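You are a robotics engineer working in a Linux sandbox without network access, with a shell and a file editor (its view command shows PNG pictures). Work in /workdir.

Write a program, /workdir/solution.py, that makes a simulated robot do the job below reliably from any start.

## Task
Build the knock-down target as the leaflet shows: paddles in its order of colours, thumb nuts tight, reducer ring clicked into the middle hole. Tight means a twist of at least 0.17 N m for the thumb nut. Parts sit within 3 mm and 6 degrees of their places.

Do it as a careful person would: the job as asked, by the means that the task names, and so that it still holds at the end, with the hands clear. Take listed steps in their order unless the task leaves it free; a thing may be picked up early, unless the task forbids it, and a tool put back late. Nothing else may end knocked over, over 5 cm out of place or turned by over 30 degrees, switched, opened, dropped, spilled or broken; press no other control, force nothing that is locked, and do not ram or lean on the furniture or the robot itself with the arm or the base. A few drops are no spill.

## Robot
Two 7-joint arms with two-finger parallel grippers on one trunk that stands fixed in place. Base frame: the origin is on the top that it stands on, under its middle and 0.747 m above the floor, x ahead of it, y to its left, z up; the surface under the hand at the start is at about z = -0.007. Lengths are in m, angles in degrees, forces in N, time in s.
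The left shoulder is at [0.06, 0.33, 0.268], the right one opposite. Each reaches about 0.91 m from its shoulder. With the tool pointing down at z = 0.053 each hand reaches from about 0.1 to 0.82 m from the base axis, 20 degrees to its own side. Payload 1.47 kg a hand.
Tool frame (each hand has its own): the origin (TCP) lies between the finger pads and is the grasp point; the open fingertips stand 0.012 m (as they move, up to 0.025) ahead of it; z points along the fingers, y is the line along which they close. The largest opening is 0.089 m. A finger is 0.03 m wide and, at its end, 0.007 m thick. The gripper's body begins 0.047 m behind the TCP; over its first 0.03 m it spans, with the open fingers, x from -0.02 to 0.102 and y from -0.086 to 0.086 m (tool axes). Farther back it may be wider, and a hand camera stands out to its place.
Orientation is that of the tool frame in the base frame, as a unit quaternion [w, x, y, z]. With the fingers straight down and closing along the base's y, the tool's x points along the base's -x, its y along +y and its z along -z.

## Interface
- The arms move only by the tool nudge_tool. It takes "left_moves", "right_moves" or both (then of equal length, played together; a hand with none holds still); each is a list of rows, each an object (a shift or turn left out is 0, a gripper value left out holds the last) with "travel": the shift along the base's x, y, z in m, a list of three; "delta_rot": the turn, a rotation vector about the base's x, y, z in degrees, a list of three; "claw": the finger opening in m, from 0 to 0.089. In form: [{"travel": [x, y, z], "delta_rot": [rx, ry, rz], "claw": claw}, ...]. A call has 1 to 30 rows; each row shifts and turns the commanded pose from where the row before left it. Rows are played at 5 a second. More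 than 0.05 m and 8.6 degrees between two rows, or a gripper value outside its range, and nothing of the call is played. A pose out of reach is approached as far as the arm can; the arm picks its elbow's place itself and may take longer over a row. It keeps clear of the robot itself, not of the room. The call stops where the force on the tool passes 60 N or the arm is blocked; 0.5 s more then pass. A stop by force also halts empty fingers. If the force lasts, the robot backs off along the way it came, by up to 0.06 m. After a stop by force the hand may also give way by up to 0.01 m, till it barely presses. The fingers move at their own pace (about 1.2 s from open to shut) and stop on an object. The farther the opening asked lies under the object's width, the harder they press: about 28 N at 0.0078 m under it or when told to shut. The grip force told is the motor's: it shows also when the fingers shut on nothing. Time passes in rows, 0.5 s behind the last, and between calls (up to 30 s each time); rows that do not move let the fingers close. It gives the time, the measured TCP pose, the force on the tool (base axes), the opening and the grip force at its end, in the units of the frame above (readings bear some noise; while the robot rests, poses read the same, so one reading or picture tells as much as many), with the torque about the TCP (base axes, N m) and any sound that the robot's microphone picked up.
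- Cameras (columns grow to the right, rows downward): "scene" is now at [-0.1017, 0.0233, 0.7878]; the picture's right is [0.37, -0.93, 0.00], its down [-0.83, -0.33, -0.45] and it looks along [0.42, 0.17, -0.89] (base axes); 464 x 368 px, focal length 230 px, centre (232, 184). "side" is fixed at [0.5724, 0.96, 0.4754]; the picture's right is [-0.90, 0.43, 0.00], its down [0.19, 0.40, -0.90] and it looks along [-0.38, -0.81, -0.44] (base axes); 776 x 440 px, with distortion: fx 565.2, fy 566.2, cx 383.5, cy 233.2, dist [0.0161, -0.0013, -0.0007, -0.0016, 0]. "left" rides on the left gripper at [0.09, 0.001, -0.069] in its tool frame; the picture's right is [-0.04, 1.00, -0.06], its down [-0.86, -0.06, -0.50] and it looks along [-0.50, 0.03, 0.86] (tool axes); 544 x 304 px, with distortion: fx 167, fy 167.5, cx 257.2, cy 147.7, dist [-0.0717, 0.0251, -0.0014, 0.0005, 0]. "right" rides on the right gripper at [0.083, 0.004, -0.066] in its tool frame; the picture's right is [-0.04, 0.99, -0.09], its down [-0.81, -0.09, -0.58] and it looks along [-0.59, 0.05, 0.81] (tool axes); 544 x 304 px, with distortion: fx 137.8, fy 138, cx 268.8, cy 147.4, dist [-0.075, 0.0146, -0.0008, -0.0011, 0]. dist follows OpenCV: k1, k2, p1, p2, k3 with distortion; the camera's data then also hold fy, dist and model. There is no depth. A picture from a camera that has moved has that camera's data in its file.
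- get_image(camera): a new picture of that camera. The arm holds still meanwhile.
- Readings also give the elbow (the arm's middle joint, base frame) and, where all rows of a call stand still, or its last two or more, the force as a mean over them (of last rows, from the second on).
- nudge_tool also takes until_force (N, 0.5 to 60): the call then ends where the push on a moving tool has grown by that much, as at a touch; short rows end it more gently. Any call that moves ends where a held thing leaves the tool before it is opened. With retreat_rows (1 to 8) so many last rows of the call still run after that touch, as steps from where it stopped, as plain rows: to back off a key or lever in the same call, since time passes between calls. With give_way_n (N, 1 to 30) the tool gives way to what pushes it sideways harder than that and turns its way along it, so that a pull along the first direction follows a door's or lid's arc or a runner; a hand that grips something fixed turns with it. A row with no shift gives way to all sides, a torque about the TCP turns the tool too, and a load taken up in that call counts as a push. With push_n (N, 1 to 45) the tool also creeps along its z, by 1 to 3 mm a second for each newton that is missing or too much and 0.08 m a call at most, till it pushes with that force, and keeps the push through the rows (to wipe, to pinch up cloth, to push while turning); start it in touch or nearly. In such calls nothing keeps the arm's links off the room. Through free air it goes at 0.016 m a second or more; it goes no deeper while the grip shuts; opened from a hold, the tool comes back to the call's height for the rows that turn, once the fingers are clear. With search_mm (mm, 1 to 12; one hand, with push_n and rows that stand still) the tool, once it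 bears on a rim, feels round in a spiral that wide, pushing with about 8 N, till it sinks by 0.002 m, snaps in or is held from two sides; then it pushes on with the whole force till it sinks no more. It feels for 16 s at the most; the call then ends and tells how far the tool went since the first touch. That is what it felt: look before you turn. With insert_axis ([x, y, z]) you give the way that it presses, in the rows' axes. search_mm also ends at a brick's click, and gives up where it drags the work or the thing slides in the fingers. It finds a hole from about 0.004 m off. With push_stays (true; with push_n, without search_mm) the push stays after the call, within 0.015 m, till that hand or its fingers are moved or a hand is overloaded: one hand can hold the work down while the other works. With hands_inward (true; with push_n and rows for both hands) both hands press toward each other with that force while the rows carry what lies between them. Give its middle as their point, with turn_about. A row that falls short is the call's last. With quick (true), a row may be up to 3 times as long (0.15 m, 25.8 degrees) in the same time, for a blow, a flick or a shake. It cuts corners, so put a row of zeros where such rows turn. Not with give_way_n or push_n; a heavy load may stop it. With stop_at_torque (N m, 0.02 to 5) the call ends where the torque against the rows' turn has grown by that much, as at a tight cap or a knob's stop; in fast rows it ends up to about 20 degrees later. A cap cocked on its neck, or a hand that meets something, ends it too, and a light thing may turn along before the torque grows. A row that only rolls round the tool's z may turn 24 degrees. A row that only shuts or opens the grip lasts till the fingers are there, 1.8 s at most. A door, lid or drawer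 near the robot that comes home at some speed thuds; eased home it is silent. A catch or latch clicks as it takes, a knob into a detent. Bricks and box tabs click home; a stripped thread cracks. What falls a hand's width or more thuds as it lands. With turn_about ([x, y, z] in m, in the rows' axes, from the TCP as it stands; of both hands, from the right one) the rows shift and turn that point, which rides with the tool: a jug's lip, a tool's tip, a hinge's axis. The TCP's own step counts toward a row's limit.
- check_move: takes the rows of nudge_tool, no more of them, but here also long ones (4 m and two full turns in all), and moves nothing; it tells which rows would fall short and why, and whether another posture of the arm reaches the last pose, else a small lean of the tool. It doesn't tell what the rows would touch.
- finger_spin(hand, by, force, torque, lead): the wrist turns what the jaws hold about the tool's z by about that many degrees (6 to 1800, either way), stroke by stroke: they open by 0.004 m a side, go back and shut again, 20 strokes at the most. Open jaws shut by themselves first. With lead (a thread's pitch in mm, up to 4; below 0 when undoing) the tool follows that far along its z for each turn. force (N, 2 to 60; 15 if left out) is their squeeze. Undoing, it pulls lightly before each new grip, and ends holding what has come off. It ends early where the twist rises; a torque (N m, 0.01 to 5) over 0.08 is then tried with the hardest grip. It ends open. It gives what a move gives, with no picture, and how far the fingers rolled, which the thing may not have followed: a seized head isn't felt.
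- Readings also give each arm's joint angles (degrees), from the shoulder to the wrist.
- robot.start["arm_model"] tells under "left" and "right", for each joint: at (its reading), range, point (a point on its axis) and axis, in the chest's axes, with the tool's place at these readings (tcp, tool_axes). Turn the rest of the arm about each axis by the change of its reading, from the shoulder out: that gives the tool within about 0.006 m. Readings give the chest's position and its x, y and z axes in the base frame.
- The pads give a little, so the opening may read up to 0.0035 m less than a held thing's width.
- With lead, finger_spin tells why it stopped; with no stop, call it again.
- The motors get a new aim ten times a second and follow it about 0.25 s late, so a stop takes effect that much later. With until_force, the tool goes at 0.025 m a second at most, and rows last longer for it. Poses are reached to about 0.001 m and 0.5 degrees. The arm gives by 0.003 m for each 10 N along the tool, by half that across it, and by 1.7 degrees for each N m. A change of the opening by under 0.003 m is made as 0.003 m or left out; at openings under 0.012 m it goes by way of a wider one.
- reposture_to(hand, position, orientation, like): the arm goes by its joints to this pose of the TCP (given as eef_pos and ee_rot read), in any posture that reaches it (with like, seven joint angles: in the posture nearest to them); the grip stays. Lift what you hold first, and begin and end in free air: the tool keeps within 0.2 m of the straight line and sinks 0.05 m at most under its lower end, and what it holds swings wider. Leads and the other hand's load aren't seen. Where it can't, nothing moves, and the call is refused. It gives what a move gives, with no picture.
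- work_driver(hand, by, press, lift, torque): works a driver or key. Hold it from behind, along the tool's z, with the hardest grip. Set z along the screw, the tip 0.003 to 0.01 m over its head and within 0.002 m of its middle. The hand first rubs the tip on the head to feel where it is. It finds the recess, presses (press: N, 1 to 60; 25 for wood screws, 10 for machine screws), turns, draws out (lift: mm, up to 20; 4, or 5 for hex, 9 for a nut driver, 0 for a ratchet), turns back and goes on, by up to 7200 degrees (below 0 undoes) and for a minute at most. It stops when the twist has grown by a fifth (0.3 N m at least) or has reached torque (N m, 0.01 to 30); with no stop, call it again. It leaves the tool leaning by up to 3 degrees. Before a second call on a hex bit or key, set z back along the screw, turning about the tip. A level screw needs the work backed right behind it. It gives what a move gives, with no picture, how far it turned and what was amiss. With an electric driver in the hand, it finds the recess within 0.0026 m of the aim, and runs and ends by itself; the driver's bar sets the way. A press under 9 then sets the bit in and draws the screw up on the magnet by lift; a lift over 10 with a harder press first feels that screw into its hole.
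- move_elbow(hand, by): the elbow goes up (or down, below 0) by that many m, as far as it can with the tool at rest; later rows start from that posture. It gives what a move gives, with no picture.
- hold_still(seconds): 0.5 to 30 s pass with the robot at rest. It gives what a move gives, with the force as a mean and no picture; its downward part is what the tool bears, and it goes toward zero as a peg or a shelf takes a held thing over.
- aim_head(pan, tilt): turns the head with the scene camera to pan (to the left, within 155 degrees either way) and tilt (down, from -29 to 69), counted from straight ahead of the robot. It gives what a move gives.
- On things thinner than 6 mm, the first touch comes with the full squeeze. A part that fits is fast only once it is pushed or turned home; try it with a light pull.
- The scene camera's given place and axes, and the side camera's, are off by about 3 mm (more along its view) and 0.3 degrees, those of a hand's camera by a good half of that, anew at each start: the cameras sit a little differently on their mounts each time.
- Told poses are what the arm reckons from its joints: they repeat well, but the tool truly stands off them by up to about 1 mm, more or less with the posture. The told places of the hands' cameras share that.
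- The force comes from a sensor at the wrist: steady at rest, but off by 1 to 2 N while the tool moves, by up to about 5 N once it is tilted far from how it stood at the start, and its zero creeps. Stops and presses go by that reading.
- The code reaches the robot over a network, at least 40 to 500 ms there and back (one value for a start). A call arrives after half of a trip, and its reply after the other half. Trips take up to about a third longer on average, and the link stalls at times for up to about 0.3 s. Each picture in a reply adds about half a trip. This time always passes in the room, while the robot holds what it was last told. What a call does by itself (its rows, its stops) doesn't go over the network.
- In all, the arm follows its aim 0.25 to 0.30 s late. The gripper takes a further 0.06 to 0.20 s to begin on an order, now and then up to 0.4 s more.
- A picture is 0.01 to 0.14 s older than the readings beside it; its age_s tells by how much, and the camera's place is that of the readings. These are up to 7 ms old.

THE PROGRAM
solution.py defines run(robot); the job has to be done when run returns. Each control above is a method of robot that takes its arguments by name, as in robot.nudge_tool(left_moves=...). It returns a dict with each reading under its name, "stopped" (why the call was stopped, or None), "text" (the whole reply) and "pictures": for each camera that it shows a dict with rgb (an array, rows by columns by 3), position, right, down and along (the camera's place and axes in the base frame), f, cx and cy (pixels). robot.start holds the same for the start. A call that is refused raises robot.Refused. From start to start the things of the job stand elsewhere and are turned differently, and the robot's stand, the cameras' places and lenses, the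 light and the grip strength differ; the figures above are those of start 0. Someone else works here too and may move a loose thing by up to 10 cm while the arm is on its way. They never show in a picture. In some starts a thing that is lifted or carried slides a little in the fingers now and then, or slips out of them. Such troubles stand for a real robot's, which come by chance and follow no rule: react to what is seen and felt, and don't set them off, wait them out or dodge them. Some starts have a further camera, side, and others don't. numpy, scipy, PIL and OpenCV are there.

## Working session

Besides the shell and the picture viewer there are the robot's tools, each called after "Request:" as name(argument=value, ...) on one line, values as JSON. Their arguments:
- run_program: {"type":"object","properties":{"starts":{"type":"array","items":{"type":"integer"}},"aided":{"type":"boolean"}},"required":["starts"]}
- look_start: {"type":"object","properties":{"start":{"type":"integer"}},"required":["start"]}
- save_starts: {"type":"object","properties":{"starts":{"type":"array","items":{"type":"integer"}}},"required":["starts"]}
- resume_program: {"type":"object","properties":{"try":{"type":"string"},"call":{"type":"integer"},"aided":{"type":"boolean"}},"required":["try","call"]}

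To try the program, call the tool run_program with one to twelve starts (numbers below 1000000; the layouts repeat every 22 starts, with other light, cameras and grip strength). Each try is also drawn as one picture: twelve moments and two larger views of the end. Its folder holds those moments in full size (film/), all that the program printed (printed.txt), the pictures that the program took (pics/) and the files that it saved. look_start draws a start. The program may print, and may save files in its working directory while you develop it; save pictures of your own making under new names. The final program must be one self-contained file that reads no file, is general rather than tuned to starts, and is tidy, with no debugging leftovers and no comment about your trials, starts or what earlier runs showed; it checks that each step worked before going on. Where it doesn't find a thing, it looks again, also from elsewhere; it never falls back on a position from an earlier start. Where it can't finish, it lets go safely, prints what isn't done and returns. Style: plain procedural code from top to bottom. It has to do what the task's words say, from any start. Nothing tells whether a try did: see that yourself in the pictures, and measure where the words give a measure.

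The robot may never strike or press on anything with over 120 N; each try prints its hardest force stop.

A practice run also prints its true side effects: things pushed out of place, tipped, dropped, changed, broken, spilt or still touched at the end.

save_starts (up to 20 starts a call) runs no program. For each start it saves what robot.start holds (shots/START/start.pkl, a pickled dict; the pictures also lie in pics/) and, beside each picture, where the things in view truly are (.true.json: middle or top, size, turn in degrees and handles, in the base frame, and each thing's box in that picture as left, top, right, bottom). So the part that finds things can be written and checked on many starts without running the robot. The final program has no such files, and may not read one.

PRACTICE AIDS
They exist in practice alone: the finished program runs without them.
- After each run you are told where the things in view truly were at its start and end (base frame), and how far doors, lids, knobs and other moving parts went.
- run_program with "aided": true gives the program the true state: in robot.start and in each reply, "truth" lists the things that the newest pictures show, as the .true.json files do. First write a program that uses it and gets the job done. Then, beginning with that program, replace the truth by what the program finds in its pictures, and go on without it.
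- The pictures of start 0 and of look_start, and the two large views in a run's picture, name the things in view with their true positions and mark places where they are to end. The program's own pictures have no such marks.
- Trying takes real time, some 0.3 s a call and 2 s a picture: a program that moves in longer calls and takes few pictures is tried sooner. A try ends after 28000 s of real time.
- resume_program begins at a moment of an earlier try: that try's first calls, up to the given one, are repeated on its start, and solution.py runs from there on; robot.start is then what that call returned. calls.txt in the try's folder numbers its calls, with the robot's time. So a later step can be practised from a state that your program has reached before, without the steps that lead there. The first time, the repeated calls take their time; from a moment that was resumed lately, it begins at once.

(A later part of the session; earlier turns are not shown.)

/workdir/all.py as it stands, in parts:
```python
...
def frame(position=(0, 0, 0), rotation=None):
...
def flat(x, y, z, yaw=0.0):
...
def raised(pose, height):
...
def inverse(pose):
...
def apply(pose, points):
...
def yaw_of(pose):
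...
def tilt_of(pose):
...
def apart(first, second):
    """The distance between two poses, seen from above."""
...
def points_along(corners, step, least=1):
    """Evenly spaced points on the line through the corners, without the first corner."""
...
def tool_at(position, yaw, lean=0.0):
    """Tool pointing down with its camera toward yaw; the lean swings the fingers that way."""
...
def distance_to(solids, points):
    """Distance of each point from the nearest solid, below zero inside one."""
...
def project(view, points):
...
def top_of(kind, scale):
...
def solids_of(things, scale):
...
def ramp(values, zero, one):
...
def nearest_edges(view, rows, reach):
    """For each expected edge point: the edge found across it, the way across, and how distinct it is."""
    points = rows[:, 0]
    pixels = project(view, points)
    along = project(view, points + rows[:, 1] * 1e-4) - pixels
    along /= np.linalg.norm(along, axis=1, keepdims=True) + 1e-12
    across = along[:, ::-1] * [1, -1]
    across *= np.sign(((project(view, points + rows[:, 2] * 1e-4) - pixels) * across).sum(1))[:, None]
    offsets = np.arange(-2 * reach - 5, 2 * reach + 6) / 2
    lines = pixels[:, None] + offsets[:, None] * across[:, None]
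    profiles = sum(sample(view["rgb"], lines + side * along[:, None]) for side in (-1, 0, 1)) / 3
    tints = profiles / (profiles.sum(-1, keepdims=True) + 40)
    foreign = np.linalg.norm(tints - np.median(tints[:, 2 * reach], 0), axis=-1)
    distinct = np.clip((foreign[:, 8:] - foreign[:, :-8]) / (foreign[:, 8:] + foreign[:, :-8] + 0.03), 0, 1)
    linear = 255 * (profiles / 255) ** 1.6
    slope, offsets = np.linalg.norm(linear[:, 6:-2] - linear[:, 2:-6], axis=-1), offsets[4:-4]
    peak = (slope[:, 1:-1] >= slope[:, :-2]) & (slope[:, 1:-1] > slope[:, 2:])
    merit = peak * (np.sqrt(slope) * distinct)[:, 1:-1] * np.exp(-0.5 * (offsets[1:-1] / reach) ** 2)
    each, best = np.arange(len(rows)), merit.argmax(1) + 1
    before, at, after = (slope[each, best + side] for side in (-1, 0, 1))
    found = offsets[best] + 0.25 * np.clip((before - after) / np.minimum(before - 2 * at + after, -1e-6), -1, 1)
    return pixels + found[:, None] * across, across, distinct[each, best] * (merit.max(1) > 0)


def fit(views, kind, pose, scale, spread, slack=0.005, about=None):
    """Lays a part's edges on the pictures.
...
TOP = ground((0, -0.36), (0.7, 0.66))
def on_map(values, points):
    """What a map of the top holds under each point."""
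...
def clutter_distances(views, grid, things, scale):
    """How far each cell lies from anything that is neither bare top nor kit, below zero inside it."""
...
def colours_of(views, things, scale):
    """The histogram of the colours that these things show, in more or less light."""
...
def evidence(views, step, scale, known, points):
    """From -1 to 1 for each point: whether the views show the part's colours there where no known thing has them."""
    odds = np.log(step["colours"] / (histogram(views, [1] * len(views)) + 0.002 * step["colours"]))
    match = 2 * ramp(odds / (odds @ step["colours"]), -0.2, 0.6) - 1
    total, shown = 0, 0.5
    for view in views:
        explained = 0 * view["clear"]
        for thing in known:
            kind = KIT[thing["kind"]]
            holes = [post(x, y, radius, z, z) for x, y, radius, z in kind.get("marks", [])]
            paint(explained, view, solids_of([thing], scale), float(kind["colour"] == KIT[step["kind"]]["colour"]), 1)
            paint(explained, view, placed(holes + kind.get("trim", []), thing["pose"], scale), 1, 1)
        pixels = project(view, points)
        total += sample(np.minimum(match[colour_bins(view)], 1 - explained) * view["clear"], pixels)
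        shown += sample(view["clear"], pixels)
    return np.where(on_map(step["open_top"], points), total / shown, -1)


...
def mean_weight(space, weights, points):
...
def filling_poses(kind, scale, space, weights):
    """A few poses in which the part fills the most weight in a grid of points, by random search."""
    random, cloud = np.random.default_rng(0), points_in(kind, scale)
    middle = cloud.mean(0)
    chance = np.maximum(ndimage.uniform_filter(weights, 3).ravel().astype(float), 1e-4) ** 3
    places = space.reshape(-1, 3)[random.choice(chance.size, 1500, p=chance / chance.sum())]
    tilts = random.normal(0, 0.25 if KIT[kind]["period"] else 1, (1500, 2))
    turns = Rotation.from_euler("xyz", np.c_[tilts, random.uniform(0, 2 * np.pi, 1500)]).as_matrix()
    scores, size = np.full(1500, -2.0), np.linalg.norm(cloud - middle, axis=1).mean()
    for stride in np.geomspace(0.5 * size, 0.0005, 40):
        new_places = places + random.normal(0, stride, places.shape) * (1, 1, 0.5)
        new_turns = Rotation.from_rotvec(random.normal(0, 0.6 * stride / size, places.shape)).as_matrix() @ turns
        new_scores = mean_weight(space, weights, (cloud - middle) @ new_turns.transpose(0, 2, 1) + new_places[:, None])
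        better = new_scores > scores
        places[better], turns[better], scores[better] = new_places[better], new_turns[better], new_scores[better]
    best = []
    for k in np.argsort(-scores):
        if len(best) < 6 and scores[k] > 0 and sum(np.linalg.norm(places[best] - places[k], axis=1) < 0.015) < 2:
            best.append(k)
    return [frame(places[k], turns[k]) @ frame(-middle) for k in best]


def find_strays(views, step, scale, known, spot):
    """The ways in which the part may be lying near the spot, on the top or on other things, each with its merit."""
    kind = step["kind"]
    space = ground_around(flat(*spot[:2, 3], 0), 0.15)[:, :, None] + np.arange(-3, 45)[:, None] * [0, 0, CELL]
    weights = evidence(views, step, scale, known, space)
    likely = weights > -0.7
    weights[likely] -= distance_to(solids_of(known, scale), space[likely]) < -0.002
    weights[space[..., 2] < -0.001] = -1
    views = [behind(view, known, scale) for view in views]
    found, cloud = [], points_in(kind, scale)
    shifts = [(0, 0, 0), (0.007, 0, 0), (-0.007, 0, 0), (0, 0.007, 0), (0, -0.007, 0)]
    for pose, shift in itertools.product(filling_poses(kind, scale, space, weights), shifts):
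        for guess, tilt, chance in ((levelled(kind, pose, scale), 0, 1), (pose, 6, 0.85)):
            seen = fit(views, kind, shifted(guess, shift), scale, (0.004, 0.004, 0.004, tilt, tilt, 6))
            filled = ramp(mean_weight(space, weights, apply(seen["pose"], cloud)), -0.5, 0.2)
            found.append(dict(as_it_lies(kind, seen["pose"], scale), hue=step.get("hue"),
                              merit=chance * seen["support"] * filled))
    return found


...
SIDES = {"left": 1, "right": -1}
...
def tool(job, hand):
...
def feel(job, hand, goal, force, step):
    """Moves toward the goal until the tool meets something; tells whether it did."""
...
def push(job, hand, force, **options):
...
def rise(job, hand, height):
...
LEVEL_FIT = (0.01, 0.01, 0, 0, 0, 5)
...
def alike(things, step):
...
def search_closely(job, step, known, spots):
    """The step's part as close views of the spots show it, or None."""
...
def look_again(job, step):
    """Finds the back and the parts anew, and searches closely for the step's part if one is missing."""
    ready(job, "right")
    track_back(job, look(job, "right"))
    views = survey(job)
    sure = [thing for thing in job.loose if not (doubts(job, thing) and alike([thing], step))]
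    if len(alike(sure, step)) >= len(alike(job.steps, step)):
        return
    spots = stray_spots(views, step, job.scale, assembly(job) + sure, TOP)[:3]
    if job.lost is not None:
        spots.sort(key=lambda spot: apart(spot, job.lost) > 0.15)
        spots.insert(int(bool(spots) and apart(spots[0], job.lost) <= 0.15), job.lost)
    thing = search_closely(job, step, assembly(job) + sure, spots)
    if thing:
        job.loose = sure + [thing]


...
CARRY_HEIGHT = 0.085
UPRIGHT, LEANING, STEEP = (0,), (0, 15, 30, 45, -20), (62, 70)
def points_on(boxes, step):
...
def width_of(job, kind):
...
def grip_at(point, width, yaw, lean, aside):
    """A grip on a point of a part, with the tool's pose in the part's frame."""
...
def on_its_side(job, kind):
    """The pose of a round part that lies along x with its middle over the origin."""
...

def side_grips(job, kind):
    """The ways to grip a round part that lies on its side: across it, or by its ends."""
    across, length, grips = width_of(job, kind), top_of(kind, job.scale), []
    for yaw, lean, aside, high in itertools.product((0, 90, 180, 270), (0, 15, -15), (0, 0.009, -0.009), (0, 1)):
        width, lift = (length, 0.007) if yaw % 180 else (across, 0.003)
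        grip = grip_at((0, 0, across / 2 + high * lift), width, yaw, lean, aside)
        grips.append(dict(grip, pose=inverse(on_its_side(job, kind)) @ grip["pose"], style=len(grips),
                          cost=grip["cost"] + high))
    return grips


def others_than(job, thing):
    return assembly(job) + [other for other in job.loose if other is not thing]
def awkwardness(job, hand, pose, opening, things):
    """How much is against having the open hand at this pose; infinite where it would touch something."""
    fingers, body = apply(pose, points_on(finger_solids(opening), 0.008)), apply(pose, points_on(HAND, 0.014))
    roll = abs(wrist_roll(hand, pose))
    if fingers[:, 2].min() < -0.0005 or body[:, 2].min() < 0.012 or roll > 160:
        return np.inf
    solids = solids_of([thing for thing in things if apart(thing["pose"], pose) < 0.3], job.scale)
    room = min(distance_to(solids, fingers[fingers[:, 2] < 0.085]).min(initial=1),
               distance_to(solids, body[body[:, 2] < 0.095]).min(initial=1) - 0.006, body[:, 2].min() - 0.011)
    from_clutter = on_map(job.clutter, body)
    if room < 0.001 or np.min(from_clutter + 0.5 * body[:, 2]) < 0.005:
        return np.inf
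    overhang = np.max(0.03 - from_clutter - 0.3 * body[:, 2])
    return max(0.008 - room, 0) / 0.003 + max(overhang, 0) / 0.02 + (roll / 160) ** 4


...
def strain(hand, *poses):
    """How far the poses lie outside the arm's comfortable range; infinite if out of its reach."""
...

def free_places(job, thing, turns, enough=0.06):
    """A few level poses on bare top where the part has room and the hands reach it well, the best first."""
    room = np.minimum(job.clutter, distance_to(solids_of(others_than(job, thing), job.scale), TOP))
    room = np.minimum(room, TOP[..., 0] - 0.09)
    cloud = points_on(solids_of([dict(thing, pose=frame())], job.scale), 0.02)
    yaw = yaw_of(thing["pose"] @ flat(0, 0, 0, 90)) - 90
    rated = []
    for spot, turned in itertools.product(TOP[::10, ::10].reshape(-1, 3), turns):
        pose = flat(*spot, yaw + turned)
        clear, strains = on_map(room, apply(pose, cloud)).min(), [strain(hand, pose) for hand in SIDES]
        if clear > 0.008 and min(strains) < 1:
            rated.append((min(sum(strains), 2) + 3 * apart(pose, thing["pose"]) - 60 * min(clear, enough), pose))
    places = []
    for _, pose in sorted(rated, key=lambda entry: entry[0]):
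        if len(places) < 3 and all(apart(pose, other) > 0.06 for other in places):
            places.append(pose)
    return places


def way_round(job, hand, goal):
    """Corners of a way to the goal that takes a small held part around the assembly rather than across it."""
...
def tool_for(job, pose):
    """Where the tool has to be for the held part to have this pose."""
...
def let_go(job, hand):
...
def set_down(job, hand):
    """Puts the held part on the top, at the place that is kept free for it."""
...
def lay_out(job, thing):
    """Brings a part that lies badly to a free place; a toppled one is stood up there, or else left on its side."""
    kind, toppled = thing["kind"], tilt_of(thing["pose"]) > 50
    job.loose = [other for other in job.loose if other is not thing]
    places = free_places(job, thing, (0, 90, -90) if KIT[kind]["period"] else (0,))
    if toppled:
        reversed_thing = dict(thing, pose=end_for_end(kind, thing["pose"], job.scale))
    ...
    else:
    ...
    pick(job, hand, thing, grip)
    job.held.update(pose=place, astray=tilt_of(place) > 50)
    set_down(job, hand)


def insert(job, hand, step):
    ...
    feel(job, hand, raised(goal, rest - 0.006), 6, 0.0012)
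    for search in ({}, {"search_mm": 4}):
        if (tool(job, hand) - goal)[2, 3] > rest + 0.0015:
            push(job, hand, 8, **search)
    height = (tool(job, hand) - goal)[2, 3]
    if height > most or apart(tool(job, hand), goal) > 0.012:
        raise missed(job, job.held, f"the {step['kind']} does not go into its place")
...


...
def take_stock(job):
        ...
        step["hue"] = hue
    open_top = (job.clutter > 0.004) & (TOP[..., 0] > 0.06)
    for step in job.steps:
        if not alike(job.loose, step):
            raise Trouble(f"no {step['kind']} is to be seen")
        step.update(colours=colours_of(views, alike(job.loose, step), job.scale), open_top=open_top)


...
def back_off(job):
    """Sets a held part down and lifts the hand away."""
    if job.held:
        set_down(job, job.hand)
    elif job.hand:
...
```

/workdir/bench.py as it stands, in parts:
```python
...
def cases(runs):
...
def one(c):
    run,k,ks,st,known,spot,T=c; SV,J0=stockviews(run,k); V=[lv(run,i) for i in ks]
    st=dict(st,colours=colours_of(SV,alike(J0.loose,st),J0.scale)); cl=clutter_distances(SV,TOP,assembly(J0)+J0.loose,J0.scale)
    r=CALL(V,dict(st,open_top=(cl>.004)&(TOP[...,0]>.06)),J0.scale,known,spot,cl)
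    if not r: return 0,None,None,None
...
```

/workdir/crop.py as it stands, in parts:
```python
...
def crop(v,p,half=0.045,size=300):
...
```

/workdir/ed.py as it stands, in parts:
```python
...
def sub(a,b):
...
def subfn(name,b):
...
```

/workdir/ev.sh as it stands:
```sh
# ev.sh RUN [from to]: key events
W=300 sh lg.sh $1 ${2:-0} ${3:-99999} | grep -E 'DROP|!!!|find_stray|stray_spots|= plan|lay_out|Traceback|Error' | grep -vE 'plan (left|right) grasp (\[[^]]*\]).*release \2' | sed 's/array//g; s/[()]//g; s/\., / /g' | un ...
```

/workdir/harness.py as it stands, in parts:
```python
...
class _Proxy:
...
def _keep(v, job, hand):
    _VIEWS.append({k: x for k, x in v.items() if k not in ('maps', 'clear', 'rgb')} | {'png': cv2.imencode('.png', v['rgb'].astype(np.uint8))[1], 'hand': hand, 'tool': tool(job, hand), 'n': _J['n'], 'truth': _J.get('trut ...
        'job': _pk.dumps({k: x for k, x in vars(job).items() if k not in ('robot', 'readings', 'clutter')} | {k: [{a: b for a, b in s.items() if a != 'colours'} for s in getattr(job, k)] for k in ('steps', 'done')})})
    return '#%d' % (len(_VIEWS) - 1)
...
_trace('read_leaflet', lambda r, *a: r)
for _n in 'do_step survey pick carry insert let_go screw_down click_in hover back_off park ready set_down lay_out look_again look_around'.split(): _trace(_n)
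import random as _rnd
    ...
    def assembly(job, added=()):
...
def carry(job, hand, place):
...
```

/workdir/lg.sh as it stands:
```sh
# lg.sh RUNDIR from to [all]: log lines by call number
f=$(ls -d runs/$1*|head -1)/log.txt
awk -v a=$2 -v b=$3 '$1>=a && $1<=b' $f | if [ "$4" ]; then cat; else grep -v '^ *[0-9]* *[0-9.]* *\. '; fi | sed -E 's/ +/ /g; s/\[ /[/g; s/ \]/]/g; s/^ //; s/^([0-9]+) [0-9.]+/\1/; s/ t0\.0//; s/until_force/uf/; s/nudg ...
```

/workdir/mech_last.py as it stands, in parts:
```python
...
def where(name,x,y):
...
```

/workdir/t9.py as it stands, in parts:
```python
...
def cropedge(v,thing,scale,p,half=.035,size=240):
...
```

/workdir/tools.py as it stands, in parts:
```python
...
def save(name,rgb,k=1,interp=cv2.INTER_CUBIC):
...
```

View /workdir/v/a.png

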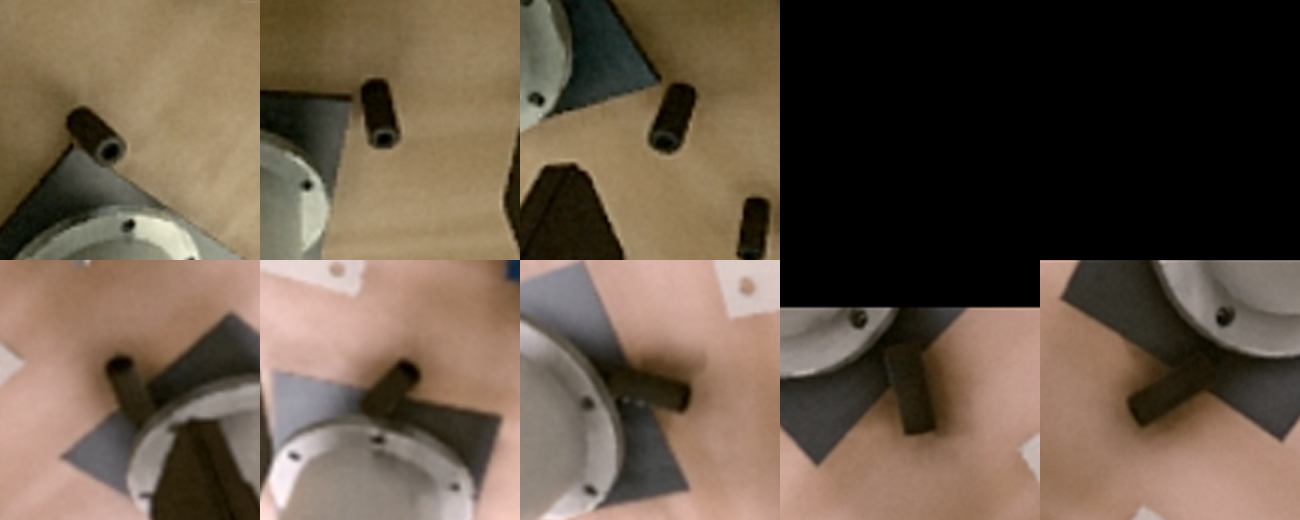

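```bash
cd /workdir && W=190 sh lg.sh 023_start27 186 194 all | grep -v 'fit '; W=190 sh lg.sh 023_start27 265 268 all| grep -v 'fit ';  W=190 sh lg.sh 023_start27 530 534 all| grep -v 'fit '; grep 'fit back' runs/023_start30/log.txt | sed -E 's/ +/ /g' | awk '{print $1,$7,$(NF-6),$(NF-5),$(NF-4),$(NF-3)}' | uniq -f2 | head; W=130 sh ev.sh 023_start30
```

```text
186 = plan left grasp [270.4 413.8 30.4] y106.3 release [560. 460. 28.3] y136.3 t0.0 w16 checks 3
186 > pick left spacer 
187 . l 1 [295.8 240.7 190.1] y-20.8 t0.2 F [0.4, -0.1, 0.0] M [0.01, 0.07, 0.0] g 0.0699 0.0 E-12/49 
188 . l 16 [270.5 413.8 115.2] y106.6 t0.4 F [0.3, -0.1, 0.0] M [0.02, 0.05, -0.01] g 0.0699 0.0 E-14/49 
190 = look #29
191 . l 1 [270.3 413.7 115.4] y106.4 t0.4 F [0.4, -0.1, 0.1] M [0.02, 0.07, -0.02] g 0.0359 0.0 E-14/48 
192 . l 13 uf: 6 [269.9 414.7 50.4] y106.3 t0.1 F [0.4, -0.2, 0.2] M [0.03, 0.06, 0.0] g 0.0359 0.1 E-8/54 
193 . l 7 uf: 6 [270.1 415. 44.4] y106.3 t0.2 F [0.2, -0.1, 0.5] M [-0.01, 0.07, 0.0] g 0.0359 0.1 E-7/55 @4 TOUCH
193 !!! pick the fingers did not get hold of the spacer
193 > back_off
194 . l 1 [269.9 414.9 44.4] y106.3 t0.2 F [-0.1, 0.0, 0.2] M [0.01, 0.05, 0.0] g 0.0416 0.0 E-7/55 
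265 = look #39
266 . l 1 [273.3 414.5 115.3] y-73.2 t0.1 F [0.2, 0.0, 0.3] M [0.0, 0.03, -0.01] g 0.0359 0.1 E2/52 
267 . l 13 uf: 6 [273.8 415.5 50.8] y-73.7 t0.1 F [0.5, -0.1, 0.3] M [0.02, 0.08, -0.01] g 0.0359 0.1 E1/55 
268 . l 7 uf: 6 [273.8 415.4 45.5] y-73.7 t0.2 F [-0.8, -0.5, 1.5] M [0.03, 0.05, -0.01] g 0.0357 0.0 E1/56 @4 TOUCH
268 !!! pick the fingers did not get hold of the spacer
268 > back_off
530 = look #63
531 . l 1 [275.3 414.5 115.2] y106.3 t0.2 F [0.4, -0.1, 0.1] M [0.03, 0.06, -0.02] g 0.0353 0.0 E-14/49 
532 . l 13 uf: 6 [275.2 416.5 51.1] y106.3 t0.2 F [0.3, -0.2, 0.0] M [0.03, 0.05, -0.02] g 0.0353 0.0 E-8/54 
533 . l 7 uf: 6 [275. 416.8 30.8] y106.8 t0.3 F [0.2, -0.1, 0.2] M [0.01, 0.03, -0.02] g 0.0353 0.1 E-6/56 
534 . l 1 [275. 416.7 30.7] y106.8 t0.3 F [0.2, -0.2, 0.3] M [0.04, 0.03, -0.02] g 0.0145 20.1 E-6/56 
7 0.77 TRUE [338. 165.] y-93.0
454 0.96 TRUE [333. 160.] y-95.0
100 = plan left grasp [224.9 68.1 46.3] y-135.0 release [399. 274.3 54.6] y-93.2 t0.0 w17 checks 3
112 DROP spacer 0.11008084126729156
113 !!! carry the spacer slipped out of the fingers
148 = plan right grasp [231.2 242.3 46.3] y-15.0 release [399.2 275. 54.6] y-33.1 t0.0 w17 checks 4
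180 = plan right grasp [199. 156.5 46.3] y-15.0 release [289.3 279.9 54.6] y-63.2 t0.0 w17 checks 7
192 DROP spacer 0.27673404708237315
193 !!! carry the spacer slipped out of the fingers
218 = stray_spots [[206 256.], [256 86.], [522 254.], [536 522.], [412 -216.], [698 528.]]
234 = find_strays [[206.9 256.4 7.7] y22.8 t90.0 merit 0.98 True TRUE [207. 256.] y113.0 t90 z[-0.003, 0.018]]
234 > lay_out spacer 
(1 x plan None) 261 = plan right grasp [206.9 256.4 27.4] y112.8 release [160. 100. 28.] y82.8 t0.0 w37 checks 3
277 > lay_out spacer 
286 = plan right grasp [140.7 102.4 30.8] y172.8 t28.0 release [151.5 79.2 37.8] y67.8 t62.0 w17 checks 7
309 = plan right grasp [160. 100. 46.3] y-37.2 release [288.8 280.6 54.6] y-63.0 t0.0 w17 checks 4
338 = plan right grasp [222.6 11.2 46.3] y45.0 release [276.6 55.8 54.6] y56.8 t0.0 w17 checks 4
350 DROP spacer 0.9557318426995257
351 !!! carry the spacer slipped out of the fingers
376 = stray_spots [[256 88.], [190 -10.], [522 242.], [536 522.], [62 0.], [408 518.]]
398 = find_strays [[197.5 -3.8 7.6] y30.6 t90.0 merit 0.76 True TRUE [198. -4.] y120.0 t90 z[-0.003, 0.018]]
398 > lay_out spacer 
407 = plan right grasp [180.8 -13.7 30.1] y-149.4 t28.0 release [148.9 60.4 37.8] y60.6 t62.0 w17 checks 12
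430 = plan right grasp [160. 80. 46.3] y45.6 release [277.1 56.3 54.6] y56.9 t0.0 w17 checks 4
(1 x plan None) 527 > lay_out spacer 
618 = plan left grasp [149.3 -254.4 40.3] y-135.0 t45.0 release [136.1 80. 40.3] y0.0 t45.0 w17 checks 85
622 !!! pick the spacer is no longer where it was seen
652 = stray_spots [[250 104.], [522 252.], [534 522.], [402 518.], [410 252.], [362 -218.]]
674 = find_strays [[249.4 94.4 7.4] y-88.6 t90.0 merit 0.62 True TRUE [250. 95.] y2.0 t90 z[-0.003, 0.018]]
674 > lay_out spacer 
(1 x plan None) 688 = plan left grasp [240.4 94.1 27.1] y1.4 release [172.3 15.3 28.] y31.4 t0.0 w37 checks 3
699 DROP spacer 0.32418831809300663
700 !!! carry the spacer slipped out of the fingers
730 = stray_spots [[224 92.], [522 256.], [220 510.], [420 -216.], [62 2.], [410 248.]]
752 = find_strays [[214.7 99.6 7.] y-55.0 t90.0 merit 0.84 True TRUE [215. 99.] y35.0 t90 z[-0.003, 0.018]]
752 > lay_out spacer 
758 = plan right grasp [203.6 115.5 29.5] y125.0 t28.0 release [165.5 2.8 37.8] y50.0 t62.0 w17 checks 9
785 = plan right grasp [180. 20. 46.3] y110.0 release [378.4 44.2 54.6] y85.3 t0.0 w17 checks 9
```

```bash
cd /workdir && cat > t10.py <<'E'
from t9 import *
ims=[]
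for k,p in [(29,(.2701,.415)),(39,(.2738,.4154)),(63,(.275,.4168))]:
    v=lv('023_start27',k); im,M=crop(v,(*p,.015),.07,400)
    T=tool_at((*p,.0444),106.3)
    for s in (-1,1):
        q=project(v,apply(T,np.array([(-15,s*18,24.7),(15,s*18,24.7),(15,s*25,24.7),(-15,s*25,24.7)])/1000))
        cv2.polylines(im,[np.round(np.c_[q,np.ones(4)]@M.T).astype(np.int32)],True,(255,0,0),1)
    ims.append(im)
save('a',np.hstack(ims))
E
python3 t10.py; W=170 sh lg.sh 023_start30 430 456 all | grep -v 'fit [pbsn][alptu][^c]' | cut -c1-160
```

```text
430 = plan right grasp [160. 80. 46.3] y45.6 release [277.1 56.3 54.6] y56.9 t0.0 w17 checks 4
432 = look #61
432 = fit back sup 0.96 d [-0.2 0.1 0.] r[0. 0. 0.] at [337.9 165.6 0.] y-3.0 TRUE [338. 165.] y-93.0 t0 z[0.0, 0.06]
432 > pick right spacer 
433 . r 1 [337.5 165.8 189.7] y60.6 t0.1 F [0.3, 0.0, 0.1] M [0.01, 0.03, -0.01] g 0.0695 0.1 E-0/52 
434 . r 6 [160.3 79.7 131.5] y45.9 t0.3 F [0.5, 0.1, -0.2] M [-0.01, 0.08, -0.01] g 0.0695 0.0 E0/56 
436 = look #62
436 = find_parts spacer [0.95 ]
437 . r 1 [160.6 79.8 131.4] y45.9 t0.2 F [0.3, -0.2, 0.0] M [0.03, 0.05, -0.01] g 0.0265 0.0 E0/56 
438 . r 14 uf: 6 [160.3 79.5 65.6] y45.4 t0.3 F [-0.1, 0.1, 0.0] M [-0.01, -0.03, -0.01] g 0.0265 0.0 E-1/55 
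439 . r 7 uf: 6 [160. 79.5 45.5] y45.4 t0.4 F [0.3, 0.4, -0.1] M [-0.04, 0.05, -0.02] g 0.0265 0.1 E-1/55 
440 . r 1 [160. 79.4 46.7] y45.4 t0.4 F [0.1, 0.3, 0.3] M [-0.04, 0.01, -0.02] g 0.0164 25.0 E-1/55 
441 . r 5 [160. 80. 131.8] y45.4 t0.4 F [0.1, 0.6, -0.7] M [-0.09, 0.02, -0.01] g 0.0164 25.1 E0/56 TRUE [161. 80.] y-53.0 t180 z[0.085, 0.122]
441 > carry right
442 = way_round [array([275., 16.])]
443 . r 8 [276.9 56.7 130.6] y57.0 t0.1 F [0.4, 0.3, -0.4] M [-0.03, 0.05, -0.01] g 0.0164 25.0 E-0/56 TRUE [277. 57.] y-41.0 t180 z[0.084, 0.121]
443 > insert right spacer (-53, -108, 8)
445 = look #63
445 = fit back sup 0.96 d [0.1 -0.4 0.] r[0. 0. -0.1] at [338. 165.2 0.] y-3.2 TRUE [338. 165.] y-93.0 t0 z[0.0, 0.06]
446 . r 4 uf: 6 [276.4 55.5 115.6] y57.0 t0.1 F [-0.1, 0.2, -0.3] M [-0.01, -0.01, -0.02] g 0.0164 24.9 E-0/56 TRUE [277. 56.] y-41.0 t180 z[0.069, 0.106]
447 . r 1 [276.4 55.5 111.4] y57.0 F [0.5, 0.3, -0.2] M [-0.03, 0.05, 0.0] g 0.0164 24.9 E-0/56 TRUE [277. 56.] y-41.0 t180 z[0.065, 0.102]
448 . r 30 uf: 6 [276.4 55.5 92.3] y57.0 F [0.0, 0.4, 0.3] M [-0.07, 0.0, -0.02] g 0.0164 24.7 E-0/55 TRUE [277. 56.] y-41.0 t180 z[0.046, 0.083] @20 TOUCH
449 . r 8 push_n: 8 [276.9 55.7 81.5] y57.0 t0.2 F [0.2, -0.1, -0.3] M [0.03, 0.02, 0.0] g 0.0164 24.3 E-0/55 TRUE [277. 56.] y-42.0 t179 z[0.035, 0.072]
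450 . r 8 push_n: 8, search_mm: 4 [268.6 51.9 52.] y56.5 t0.2 F [-2.5, -0.5, 7.8] M [-0.09, -0.02, -0.01] g 0.0155 22.6 E-0/54 TRUE [269. 52.] y-56.0 t179 z[0.0
450 = insert True [-8. -3.8 -3.] r[0. -0.1 -0.4]
450 > let_go right
451 . r 1 [268.6 51.7 51.9] y56.5 t0.2 F [0.0, 0.4, 0.0] M [-0.06, -0.01, -0.01] g 0.0248 0.2 E-0/54 
452 . r 5 [267.8 50.6 137.6] y56.6 t0.2 F [-0.1, -0.3, -0.2] M [0.05, -0.02, -0.02] g 0.0248 0.1 E0/56 
454 = look #64
454 = fit back sup 0.96 d [-5.4 -5.2 0.] r[0. 0. -1.7] at [332.6 159.9 0.] y-4.9 TRUE [333. 160.] y-95.0 t0 z[0.0, 0.06]
454 = seen_seated True
454 > do_step spacer (53, -108, 8)
454 > ready left
454 > park right
455 . r 5 [268.3 50.7 297.5] y56.5 t0.2 F [0.3, 0.0, -0.5] M [0.01, 0.04, -0.01] g 0.0248 0.2 E0/57 
456 . repos r 0 [419.6 -400.2 400.5] y59.9 t0.3 F [0.1, 0.2, -0.3] M [-0.01, 0.01, -0.02] g 0.0248 0.0 E-0/56 
```

View /workdir/v/a.png

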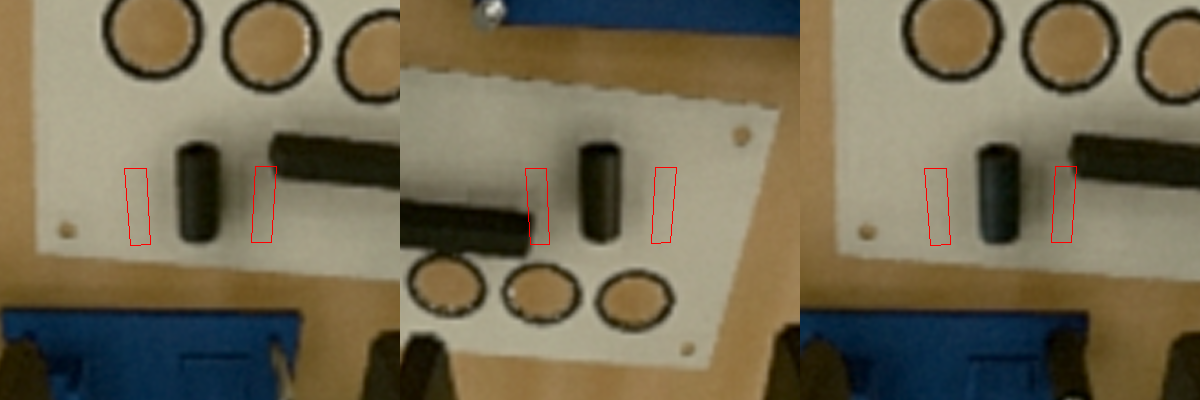

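```bash
cd /workdir && cat > t10.py <<'E'
from t9 import *
ims=[]
for k in (29,39,63):
    v=lv('023_start27',k); J=v['job']; P=[t for t in J.loose if t['kind']=='plate'][0]
    r=fit([v],'plate',P['pose'],J.scale,LEVEL_FIT); print((r['pose']-P['pose'])[:3,3]*1e3,J.scale)
    im,M=crop(v,apply(r['pose'],(-.008,0,.02)),.07,400)
    for z in (3,22):
        q=project(v,apply(r['pose'],np.array([(-14,-33,z),(-2,-33,z),(-2,33,z),(-14,33,z)])*J.scale/1000))
        cv2.polylines(im,[np.round(np.c_[q,np.ones(4)]@M.T).astype(np.int32)],True,(255,0,0),1)
    ims.append(im)
save('a',np.hstack(ims))
E
python3 t10.py
```

```text
[-0.8   0.29  0.  ] 0.975177400913299
[-0.53 -0.27  0.  ] 0.975177400913299
[-0.8   0.42  0.  ] 0.975177400913299
```

View /workdir/v/a.png

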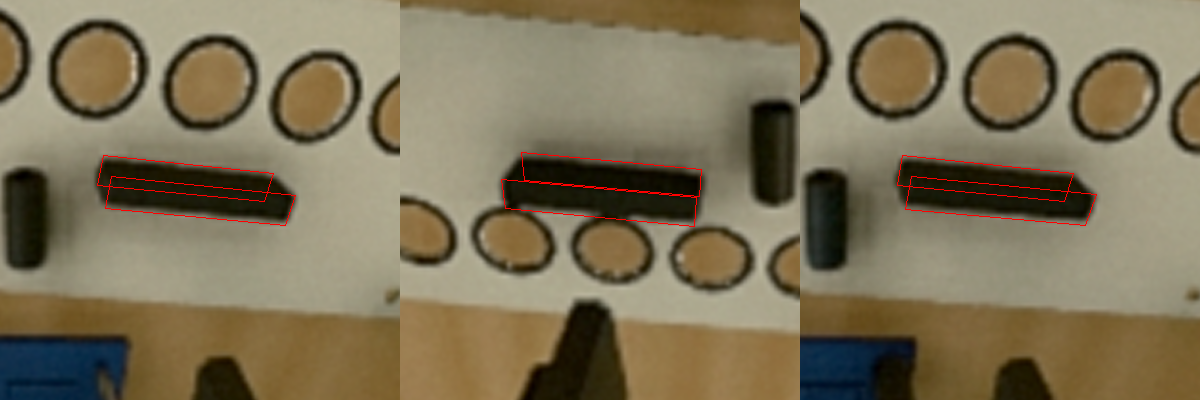

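```bash
cd /workdir && rm -rf src_v3 && cp -r src src_v3 && cat ed.py && python3 - <<'E'
from ed import *
sub('''    return np.where(on_map(step["open_top"], points), total / shown, -1)
''','''    return np.minimum(total / shown, on_map(step["trust"], points))


def note_looks(views, step, parts, scale, known, clutter):
    """Notes the parts' colours, and a map of how far to trust them: less on clutter and where they show already."""
    step["colours"] = colours_of(views, parts, scale)
    step["trust"] = np.where((clutter > -0.025) & (TOP[..., 0] > 0.04), clutter > 0.004, -1)
    already = ndimage.maximum_filter(evidence(views, step, scale, known, TOP), 5) > 0.3
    step["trust"] = np.minimum(step["trust"], 1 - 0.7 * already)
''')
sub('''    open_top = (job.clutter > 0.004) & (TOP[..., 0] > 0.06)
''','')
sub('''        step.update(colours=colours_of(views, alike(job.loose, step), job.scale), open_top=open_top)
''','''        note_looks(views, step, alike(job.loose, step), job.scale, assembly(job) + job.loose, job.clutter)
''')
sub('''    kind = step["kind"]
    space = ground_around''','''    kind, solids = step["kind"], solids_of(known, scale)
    space = ground_around''')
sub('distance_to(solids_of(known, scale), space[likely])','distance_to(solids, space[likely])')
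sub('''            filled = ramp(mean_weight(space, weights, apply(seen["pose"], cloud)), -0.5, 0.2)
''','''            points = apply(seen["pose"], cloud)
            filled = ramp(mean_weight(space, weights, points), -0.5, 0.2)
            resting = ramp(abs(min(points[:, 2].min(), max(distance_to(solids, points).min(), 0))), 0.008, 0.003)
''')
sub('merit=chance * seen["support"] * filled))','merit=chance * seen["support"] * filled * resting))')
sub('''assembly(job) + sure, TOP)[:3]''','''assembly(job) + sure, TOP)[:6]''')
sub('''search_closely(job, step, assembly(job) + sure, spots)''','''search_closely(job, step, assembly(job) + sure, spots[:4])''')
sub('return max(0.008 - room, 0) / 0.003 + ','return (max(0.008 - room, 0) / 0.003) ** 2 + ')
subfn('side_grips','''def side_grips(job, kind):
    """The ways to grip a round part that lies on its side: across it, or by its ends."""
    across, length, grips = width_of(job, kind), top_of(kind, job.scale), []
    for yaw, aside in itertools.product((0, 90, 180, 270), (0, 0.009, -0.009)):
        width, lift = (length, 0.007) if yaw % 180 else (across, 0.003)
        for lean, high in [(0, 1), (55, 0)] + [(lean, 0) for lean in LEANING]:
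            height = max(across / 2 + high * lift, 0.0055 + 0.0135 * abs(np.sin(np.radians(lean))))
            grip = grip_at((0, 0, height), width, yaw, lean, aside)
            grips.append(dict(grip, pose=inverse(on_its_side(job, kind)) @ grip["pose"], style=len(grips),
                              cost=grip["cost"] + high))
    return grips
''')
subfn('free_places','''def free_places(job, thing, turns, enough=0.06):
    """A few level poses on bare top where the part has room and the hands get to it well, the best first."""
    room = np.minimum(job.clutter, distance_to(solids_of(others_than(job, thing), job.scale), TOP))
    room = np.minimum(room, TOP[..., 0] - 0.09)
    cloud = points_on(solids_of([dict(thing, pose=frame())], job.scale), 0.02)
    yaw = yaw_of(thing["pose"] @ flat(0, 0, 0, 90)) - 90
    rated = []
    for spot, turned in itertools.product(TOP[::10, ::10].reshape(-1, 3), turns):
        pose = flat(*spot, yaw + turned)
        clear, strains = on_map(room, apply(pose, cloud)).min(), [strain(hand, pose) for hand in SIDES]
        if clear > 0.008 and min(strains) < 1:
            passage = on_map(job.clutter, points_along([job.back[:3, 3], spot], 0.02)).min()
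            remote = 3 * apart(pose, thing["pose"]) + 30 * max(spot[0] - job.back[0, 3] - 0.05, 0)
            rated.append((min(sum(strains), 2) + remote - 60 * min(clear, enough) - 100 * min(passage, 0.1), pose))
    places = []
    for _, pose in sorted(rated, key=lambda entry: entry[0]):
        if len(places) < 3 and all(apart(pose, other) > 0.06 for other in places):
            places.append(pose)
    return places
''')
subfn('set_down','''def set_down(job, hand, place):
    """Puts the held part down on the top."""
    thing, goal = dict(job.held, pose=place, astray=tilt_of(place) > 7 or place[2, 3] > 0), tool_for(job, place)
    rise(job, hand, goal[2, 3] + CARRY_HEIGHT)
    carry(job, hand, place)
    if not feel(job, hand, raised(goal, 0.012), 6, 0.005):
        feel(job, hand, raised(goal, -0.008), 5, 0.0015)
    let_go(job, hand)
    job.loose.append(thing)
''')
sub('''    job.held.update(pose=place, astray=tilt_of(place) > 50)
    set_down(job, hand)
''','''    set_down(job, hand, place)
''')
sub('''    """Sets a held part down and lifts the hand away."""
    if job.held:
        set_down(job, job.hand)''','''    """Puts a held part back where it was taken from and lifts the hand away."""
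    if job.held:
        set_down(job, job.hand, job.held["pose"])''')
sub('''    for search in ({}, {"search_mm": 4}):
        if (tool(job, hand) - goal)[2, 3] > rest + 0.0015:
            push(job, hand, 8, **search)
    height = (tool(job, hand) - goal)[2, 3]
''','''    before, height = np.inf, (tool(job, hand) - goal)[2, 3]
    while rest + 0.0015 < height < before - 0.005:
        push(job, hand, 8)
        before, height = height, (tool(job, hand) - goal)[2, 3]
    if height > rest + 0.0015:
        push(job, hand, 8, search_mm=4)
        height = (tool(job, hand) - goal)[2, 3]
''')
E
python3 lint.py
sed -i "s/if a != 'colours'/if a not in ('colours', 'trust')/" harness.py
python3 - <<'E'
s=open('/workdir/bench.py').read()
s=s.replace("st=dict(st,colours=colours_of(SV,alike(J0.loose,st),J0.scale)); cl=clutter_distances(SV,TOP,assembly(J0)+J0.loose,J0.scale)","st=dict(st); cl=clutter_distances(SV,TOP,assembly(J0)+J0.loose,J0.scale); note_looks(SV,st,alike(J0.loose,st),J0.scale,assembly(J0)+J0.loose,cl)").replace("dict(st,open_top=(cl>.004)&(TOP[...,0]>.06))","st")
open('/workdir/bench.py','w').write(s)
E
time python3 bench.py 023 | sed 's/023_start//; s/spacer //'
```

```text
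import re,glob
def sub(a,b):
    F=[f for f in glob.glob('/workdir/src/*.py')+['/workdir/harness.py'] if a in open(f).read()]; assert len(F)==1,(a,F)
    s=open(F[0]).read(); assert s.count(a)==1,(a,s.count(a)); open(F[0],'w').write(s.replace(a,b))
def subfn(name,b):
    for f in glob.glob('/workdir/src/*.py'):
        s=open(f).read(); m=re.search(r'^def %s\(.*?(?=^\n\n\S|\Z)'%name,s,re.S|re.M)
        if m:
            open(f,'w').write(s[:m.start()]+b.strip('\n')+'\n'+s[m.end():] if b else s[:m.start()-2]+s[m.end():]); return
    assert 0,name
unused set()
long [403, 599, 955, 1059] 1632
23 26 5 T1 0.62 err 0.8 tilt 90/90 ('off 3 z 16', [297.0, 119.0])
23 41 5 T1 0.96 err 0.5 tilt 90/90 ('off 7 z 7', [123.0, -71.0])
23 59 3 T1 0.91 err 0.6 tilt 0/0 ('off 3 z 27', [225.0, 309.0])
23 75 5 T1 0.87 err 0.6 tilt 90/90 ('off 5 z 8', [178.0, 124.0])
23 94 5 T1 0.75 err 0.4 tilt 90/90 ('off 9 z 8', [256.0, 67.0])
27 26 3 T1 0.87 err 1.0 tilt 90/90 ('off 112 z 10', [270.0, 414.0])
27 60 3 T2 0.89 err 0.9 tilt 90/90 ('off 116 z 9', [275.0, 415.0])
27 77 5 T1 0.00 err 128.5 tilt 90/90 ('off 153 z 53', [407.0, -104.0])
27 82 5 T1 0.33 err 5.2 tilt 33/90 ('off 149 z 14', [355.0, 9.0])
27 87 5 T0 0.00  ('off 161 z 60', [535.0, -281.0])
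27 92 5 T0 0.11  ('off 157 z 17', [673.0, -339.0])
27 104 5 T1 0.00 err 158.9 tilt 90/90 ('off 162 z 35', [424.0, -129.0])
27 109 5 T0 0.95  ('off 166 z 8', [351.0, 12.0])
27 125 5 T0 0.00  ('off 181 z 77', [245.0, -235.0])
27 130 5 T0 0.17  ('off 74 z 12', [308.0, -311.0])
27 147 5 T0 0.00  
27 159 5 T0 0.00  ('off 171 z 77', [256.0, -237.0])
27 164 5 T0 0.34  ('off 63 z 10', [307.0, -310.0])
27 181 5 T0 0.00  ('off 190 z 75', [566.0, -342.0])
27 232 5 T0 0.22  ('off 44 z 12', [306.0, -310.0])
28 26 5 T1 0.92 err 0.4 tilt 90/90 ('off 11 z 7', [250.0, 245.0])
28 31 3 T1 0.48 err 1.9 tilt 60/90 ('off 58 z 9', [250.0, 247.0])
28 48 5 T1 0.86 err 0.2 tilt 90/90 ('off 56 z 7', [281.0, 351.0])
28 68 5 T1 0.29 err 0.7 tilt 70/74 ('off 5 z 11', [255.0, 92.0])
28 73 5 T1 0.35 err 0.7 tilt 90/74 ('off 23 z 8', [254.0, 91.0])
28 78 5 T0 0.30  ('off 62 z 7', [398.0, 221.0])
28 96 5 T1 0.85 err 0.9 tilt 90/90 ('off 8 z 7', [279.0, 58.0])
28 109 5 T1 0.73 err 0.7 tilt 90/90 ('off 12 z 7', [215.0, 15.0])
30 38 3 T1 0.99 err 0.4 tilt 90/90 ('off 1 z 8', [207.0, 256.0])
30 55 5 T2 0.79 err 0.6 tilt 90/90 ('off 109 z 7', [197.0, -4.0])
30 72 5 T1 0.62 err 0.9 tilt 90/90 ('off 10 z 7', [249.0, 94.0])
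30 84 5 T1 0.82 err 0.7 tilt 90/90 ('off 12 z 7', [215.0, 100.0])
32 26 5 T1 0.97 err 0.5 tilt 90/90 ('off 17 z 7', [439.0, 229.0])
32 44 5 T1 0.99 err 0.4 tilt 90/90 ('off 3 z 7', [277.0, 202.0])
32 62 5 T0 0.12  ('off 163 z 17', [173.0, 81.0])
32 67 5 T1 0.75 err 0.3 tilt 90/90 ('off 10 z 7', [154.0, 91.0])
35 26 5 T1 0.74 err 0.7 tilt 90/90 ('off 117 z 8', [151.0, 328.0])
35 31 5 T0 0.42  ('off 121 z 18', [484.0, 221.0])
35 36 5 T0 0.45  ('off 50 z 5', [491.0, 169.0])
35 41 5 T0 0.43  ('off 61 z 5', [491.0, 240.0])
35 46 5 T0 0.50  ('off 32 z 6', [491.0, 161.0])
35 69 3 T2 0.98 err 0.8 tilt 90/90 ('off 50 z 8', [199.0, 226.0])
real	2m45.043s
user	3m0.443s
sys	0m3.369s
```

```bash
cd /workdir && cat > t10.py <<'E'
from t9 import *
rows=[]
C={(c[0],c[2][0]):c for c in cases(['023_start27','023_start35','023_start28'])}
for key,half in [(('023_start27',77),.15),(('023_start35',46),.04),(('023_start28',68),.04)]:
    c=C[key]; m,e,p,r=one(c); V=[lv(c[0],k) for k in c[2]]
    rows.append(np.hstack([cropedge(v,r,V[0]['job'].scale,p,half) for v in V]))
save('a',np.vstack(rows))
E
python3 t10.py
```

```text
(no output)
```

View /workdir/v/a.png

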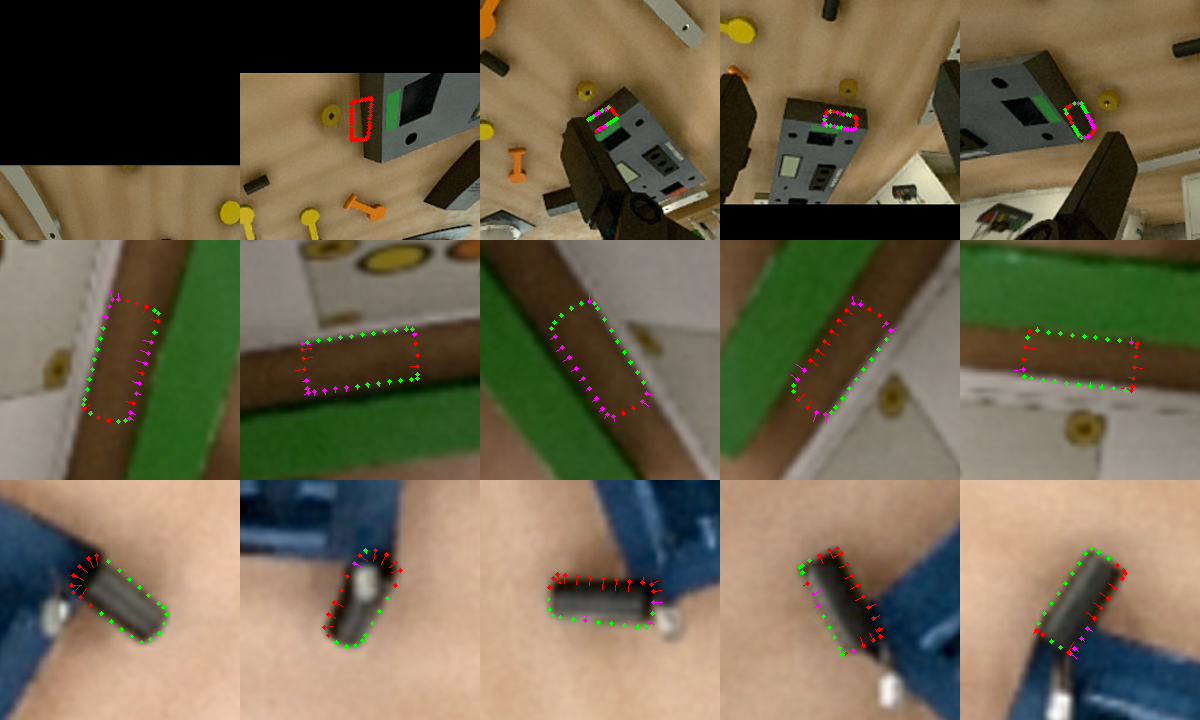

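```bash
cd /workdir && python3 - <<'E'
from ed import *
sub('''        if len(best) < 6 and scores[k] > 0 and sum(np.linalg.norm(places[best] - places[k], axis=1) < 0.015) < 2:
''','''        away = np.linalg.norm(places[best] - places[k], axis=1)
        if len(best) < 8 and scores[k] > 0 and sum(away < 0.015) < 2 and sum(away < 0.08) < 4:
''')
E
python3 bench.py 021 023 > /tmp/b0.txt &
sleep 5; python3 - <<'E'
from ed import *
sub('tints = profiles / (profiles.sum(-1, keepdims=True) + 40)','tints = (profiles + 9) / (profiles.sum(-1, keepdims=True) + 40)')
E
python3 bench.py 021 023 > /tmp/b1.txt; wait
paste <(awk '{print $1,$2,$5,$6,($7=="err"?$8" "$10:"")}' /tmp/b0.txt) <(awk '{print $6,($7=="err"?$8" "$10:"")}' /tmp/b1.txt) | sed 's/_start/ /' | awk '!($5<0.1 && $4=="T0" && $6<0.1)'
```

```text
021 1 28 T1 0.90 0.3 90/90	0.88 0.3 90/90
021 1 72 T1 0.94 0.4 90/90	0.94 0.3 90/90
021 1 123 T1 0.98 0.5 90/90	0.97 0.5 90/90
021 10 28 T1 0.99 1.0 90/90	0.81 1.0 90/90
021 10 63 T1 0.58 0.7 90/73	0.43 0.9 90/73
021 10 68 T0 0.28 	0.34 
021 10 102 T2 0.87 0.7 90/90	0.53 0.7 90/90
021 10 115 T2 0.97 0.9 90/90	0.72 0.8 90/90
021 10 181 T0 0.15 	0.16 
021 2 28 T1 0.90 0.5 90/90	0.72 0.2 90/90
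021 2 68 T1 0.85 0.8 90/90	0.72 0.8 90/90
021 2 165 T2 0.96 0.4 90/90	0.71 0.4 90/90
021 2 180 T1 0.75 0.3 90/90	0.51 0.3 90/90
021 2 195 T0 0.90 	0.63 
021 5 28 T1 0.91 1.3 90/85	0.82 1.3 90/85
021 6 53 T1 0.89 0.7 90/90	0.71 5.3 90/90
021 6 93 T1 1.00 0.7 90/90	0.94 0.4 90/90
021 6 141 T1 0.99 0.3 90/90	0.93 0.3 90/90
021 6 146 T2 0.98 0.4 90/90	0.92 0.4 90/90
021 6 174 T1 0.99 0.1 90/90	0.91 0.1 90/90
021 8 28 T1 0.49 0.8 90/90	0.49 0.6 90/90
021 8 72 T1 0.34 0.2 90/90	0.45 0.3 90/90
021 8 109 T1 0.90 0.5 90/90	0.79 1.1 90/90
021 8 122 T1 0.93 0.3 90/90	0.84 0.4 90/90
021 8 192 T1 0.91 0.6 90/90	0.84 0.6 90/90
021 8 260 T1 0.94 1.3 90/90	0.84 0.7 90/90
023 23 26 T1 0.62 0.8 90/90	0.74 0.5 90/90
023 23 41 T1 0.96 0.5 90/90	0.76 0.6 90/90
023 23 59 T1 0.91 0.6 0/0	0.69 0.8 0/0
023 23 75 T1 0.87 0.6 90/90	0.50 0.6 90/90
023 23 94 T1 0.75 0.4 90/90	0.38 5.1 90/90
023 27 26 T1 0.87 1.0 90/90	0.85 1.6 90/90
023 27 60 T2 0.89 0.9 90/90	0.85 1.2 90/90
023 27 77 T1 0.79 0.5 90/90	0.71 0.5 90/90
023 27 82 T1 0.81 0.3 90/90	0.79 0.3 90/90
023 27 92 T0 0.11 	0.08 
023 27 104 T1 0.98 0.6 90/90	0.90 0.6 90/90
023 27 109 T0 0.95 	0.84 
023 27 130 T0 0.17 	0.13 
023 27 164 T0 0.34 	0.35 
023 27 232 T0 0.22 	0.17 
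023 28 26 T1 0.92 0.4 90/90	0.73 0.4 90/90
023 28 31 T1 0.42 12.8 90/90	0.44 5.3 32/90
023 28 48 T1 0.86 0.2 90/90	0.56 0.7 90/90
023 28 68 T1 0.29 0.7 70/74	0.33 0.7 90/74
023 28 73 T1 0.35 0.7 90/74	0.39 0.5 90/74
023 28 78 T0 0.30 	0.31 
023 28 96 T1 0.85 0.9 90/90	0.64 1.0 90/90
023 28 109 T1 0.73 0.7 90/90	0.51 0.7 90/90
023 30 38 T1 0.99 0.4 90/90	0.94 0.4 90/90
023 30 55 T2 0.79 0.6 90/90	0.56 0.6 90/90
023 30 72 T1 0.62 0.9 90/90	0.59 0.6 90/90
023 30 84 T1 0.82 0.7 90/90	0.70 0.4 90/90
023 32 26 T1 0.97 0.5 90/90	0.68 0.4 90/90
023 32 44 T1 0.99 0.4 90/90	0.87 0.2 90/90
023 32 62 T0 0.12 	0.04 
023 32 67 T1 0.75 0.3 90/90	0.49 0.4 90/90
023 35 26 T1 0.31 11.4 0/90	0.31 228.7 90/90
023 35 31 T0 0.46 	0.46 
023 35 36 T0 0.45 	0.41 
023 35 41 T0 0.43 	0.40 
023 35 46 T0 0.52 	0.53 
023 35 69 T2 0.98 0.8 90/90	0.84 0.8 90/90
```

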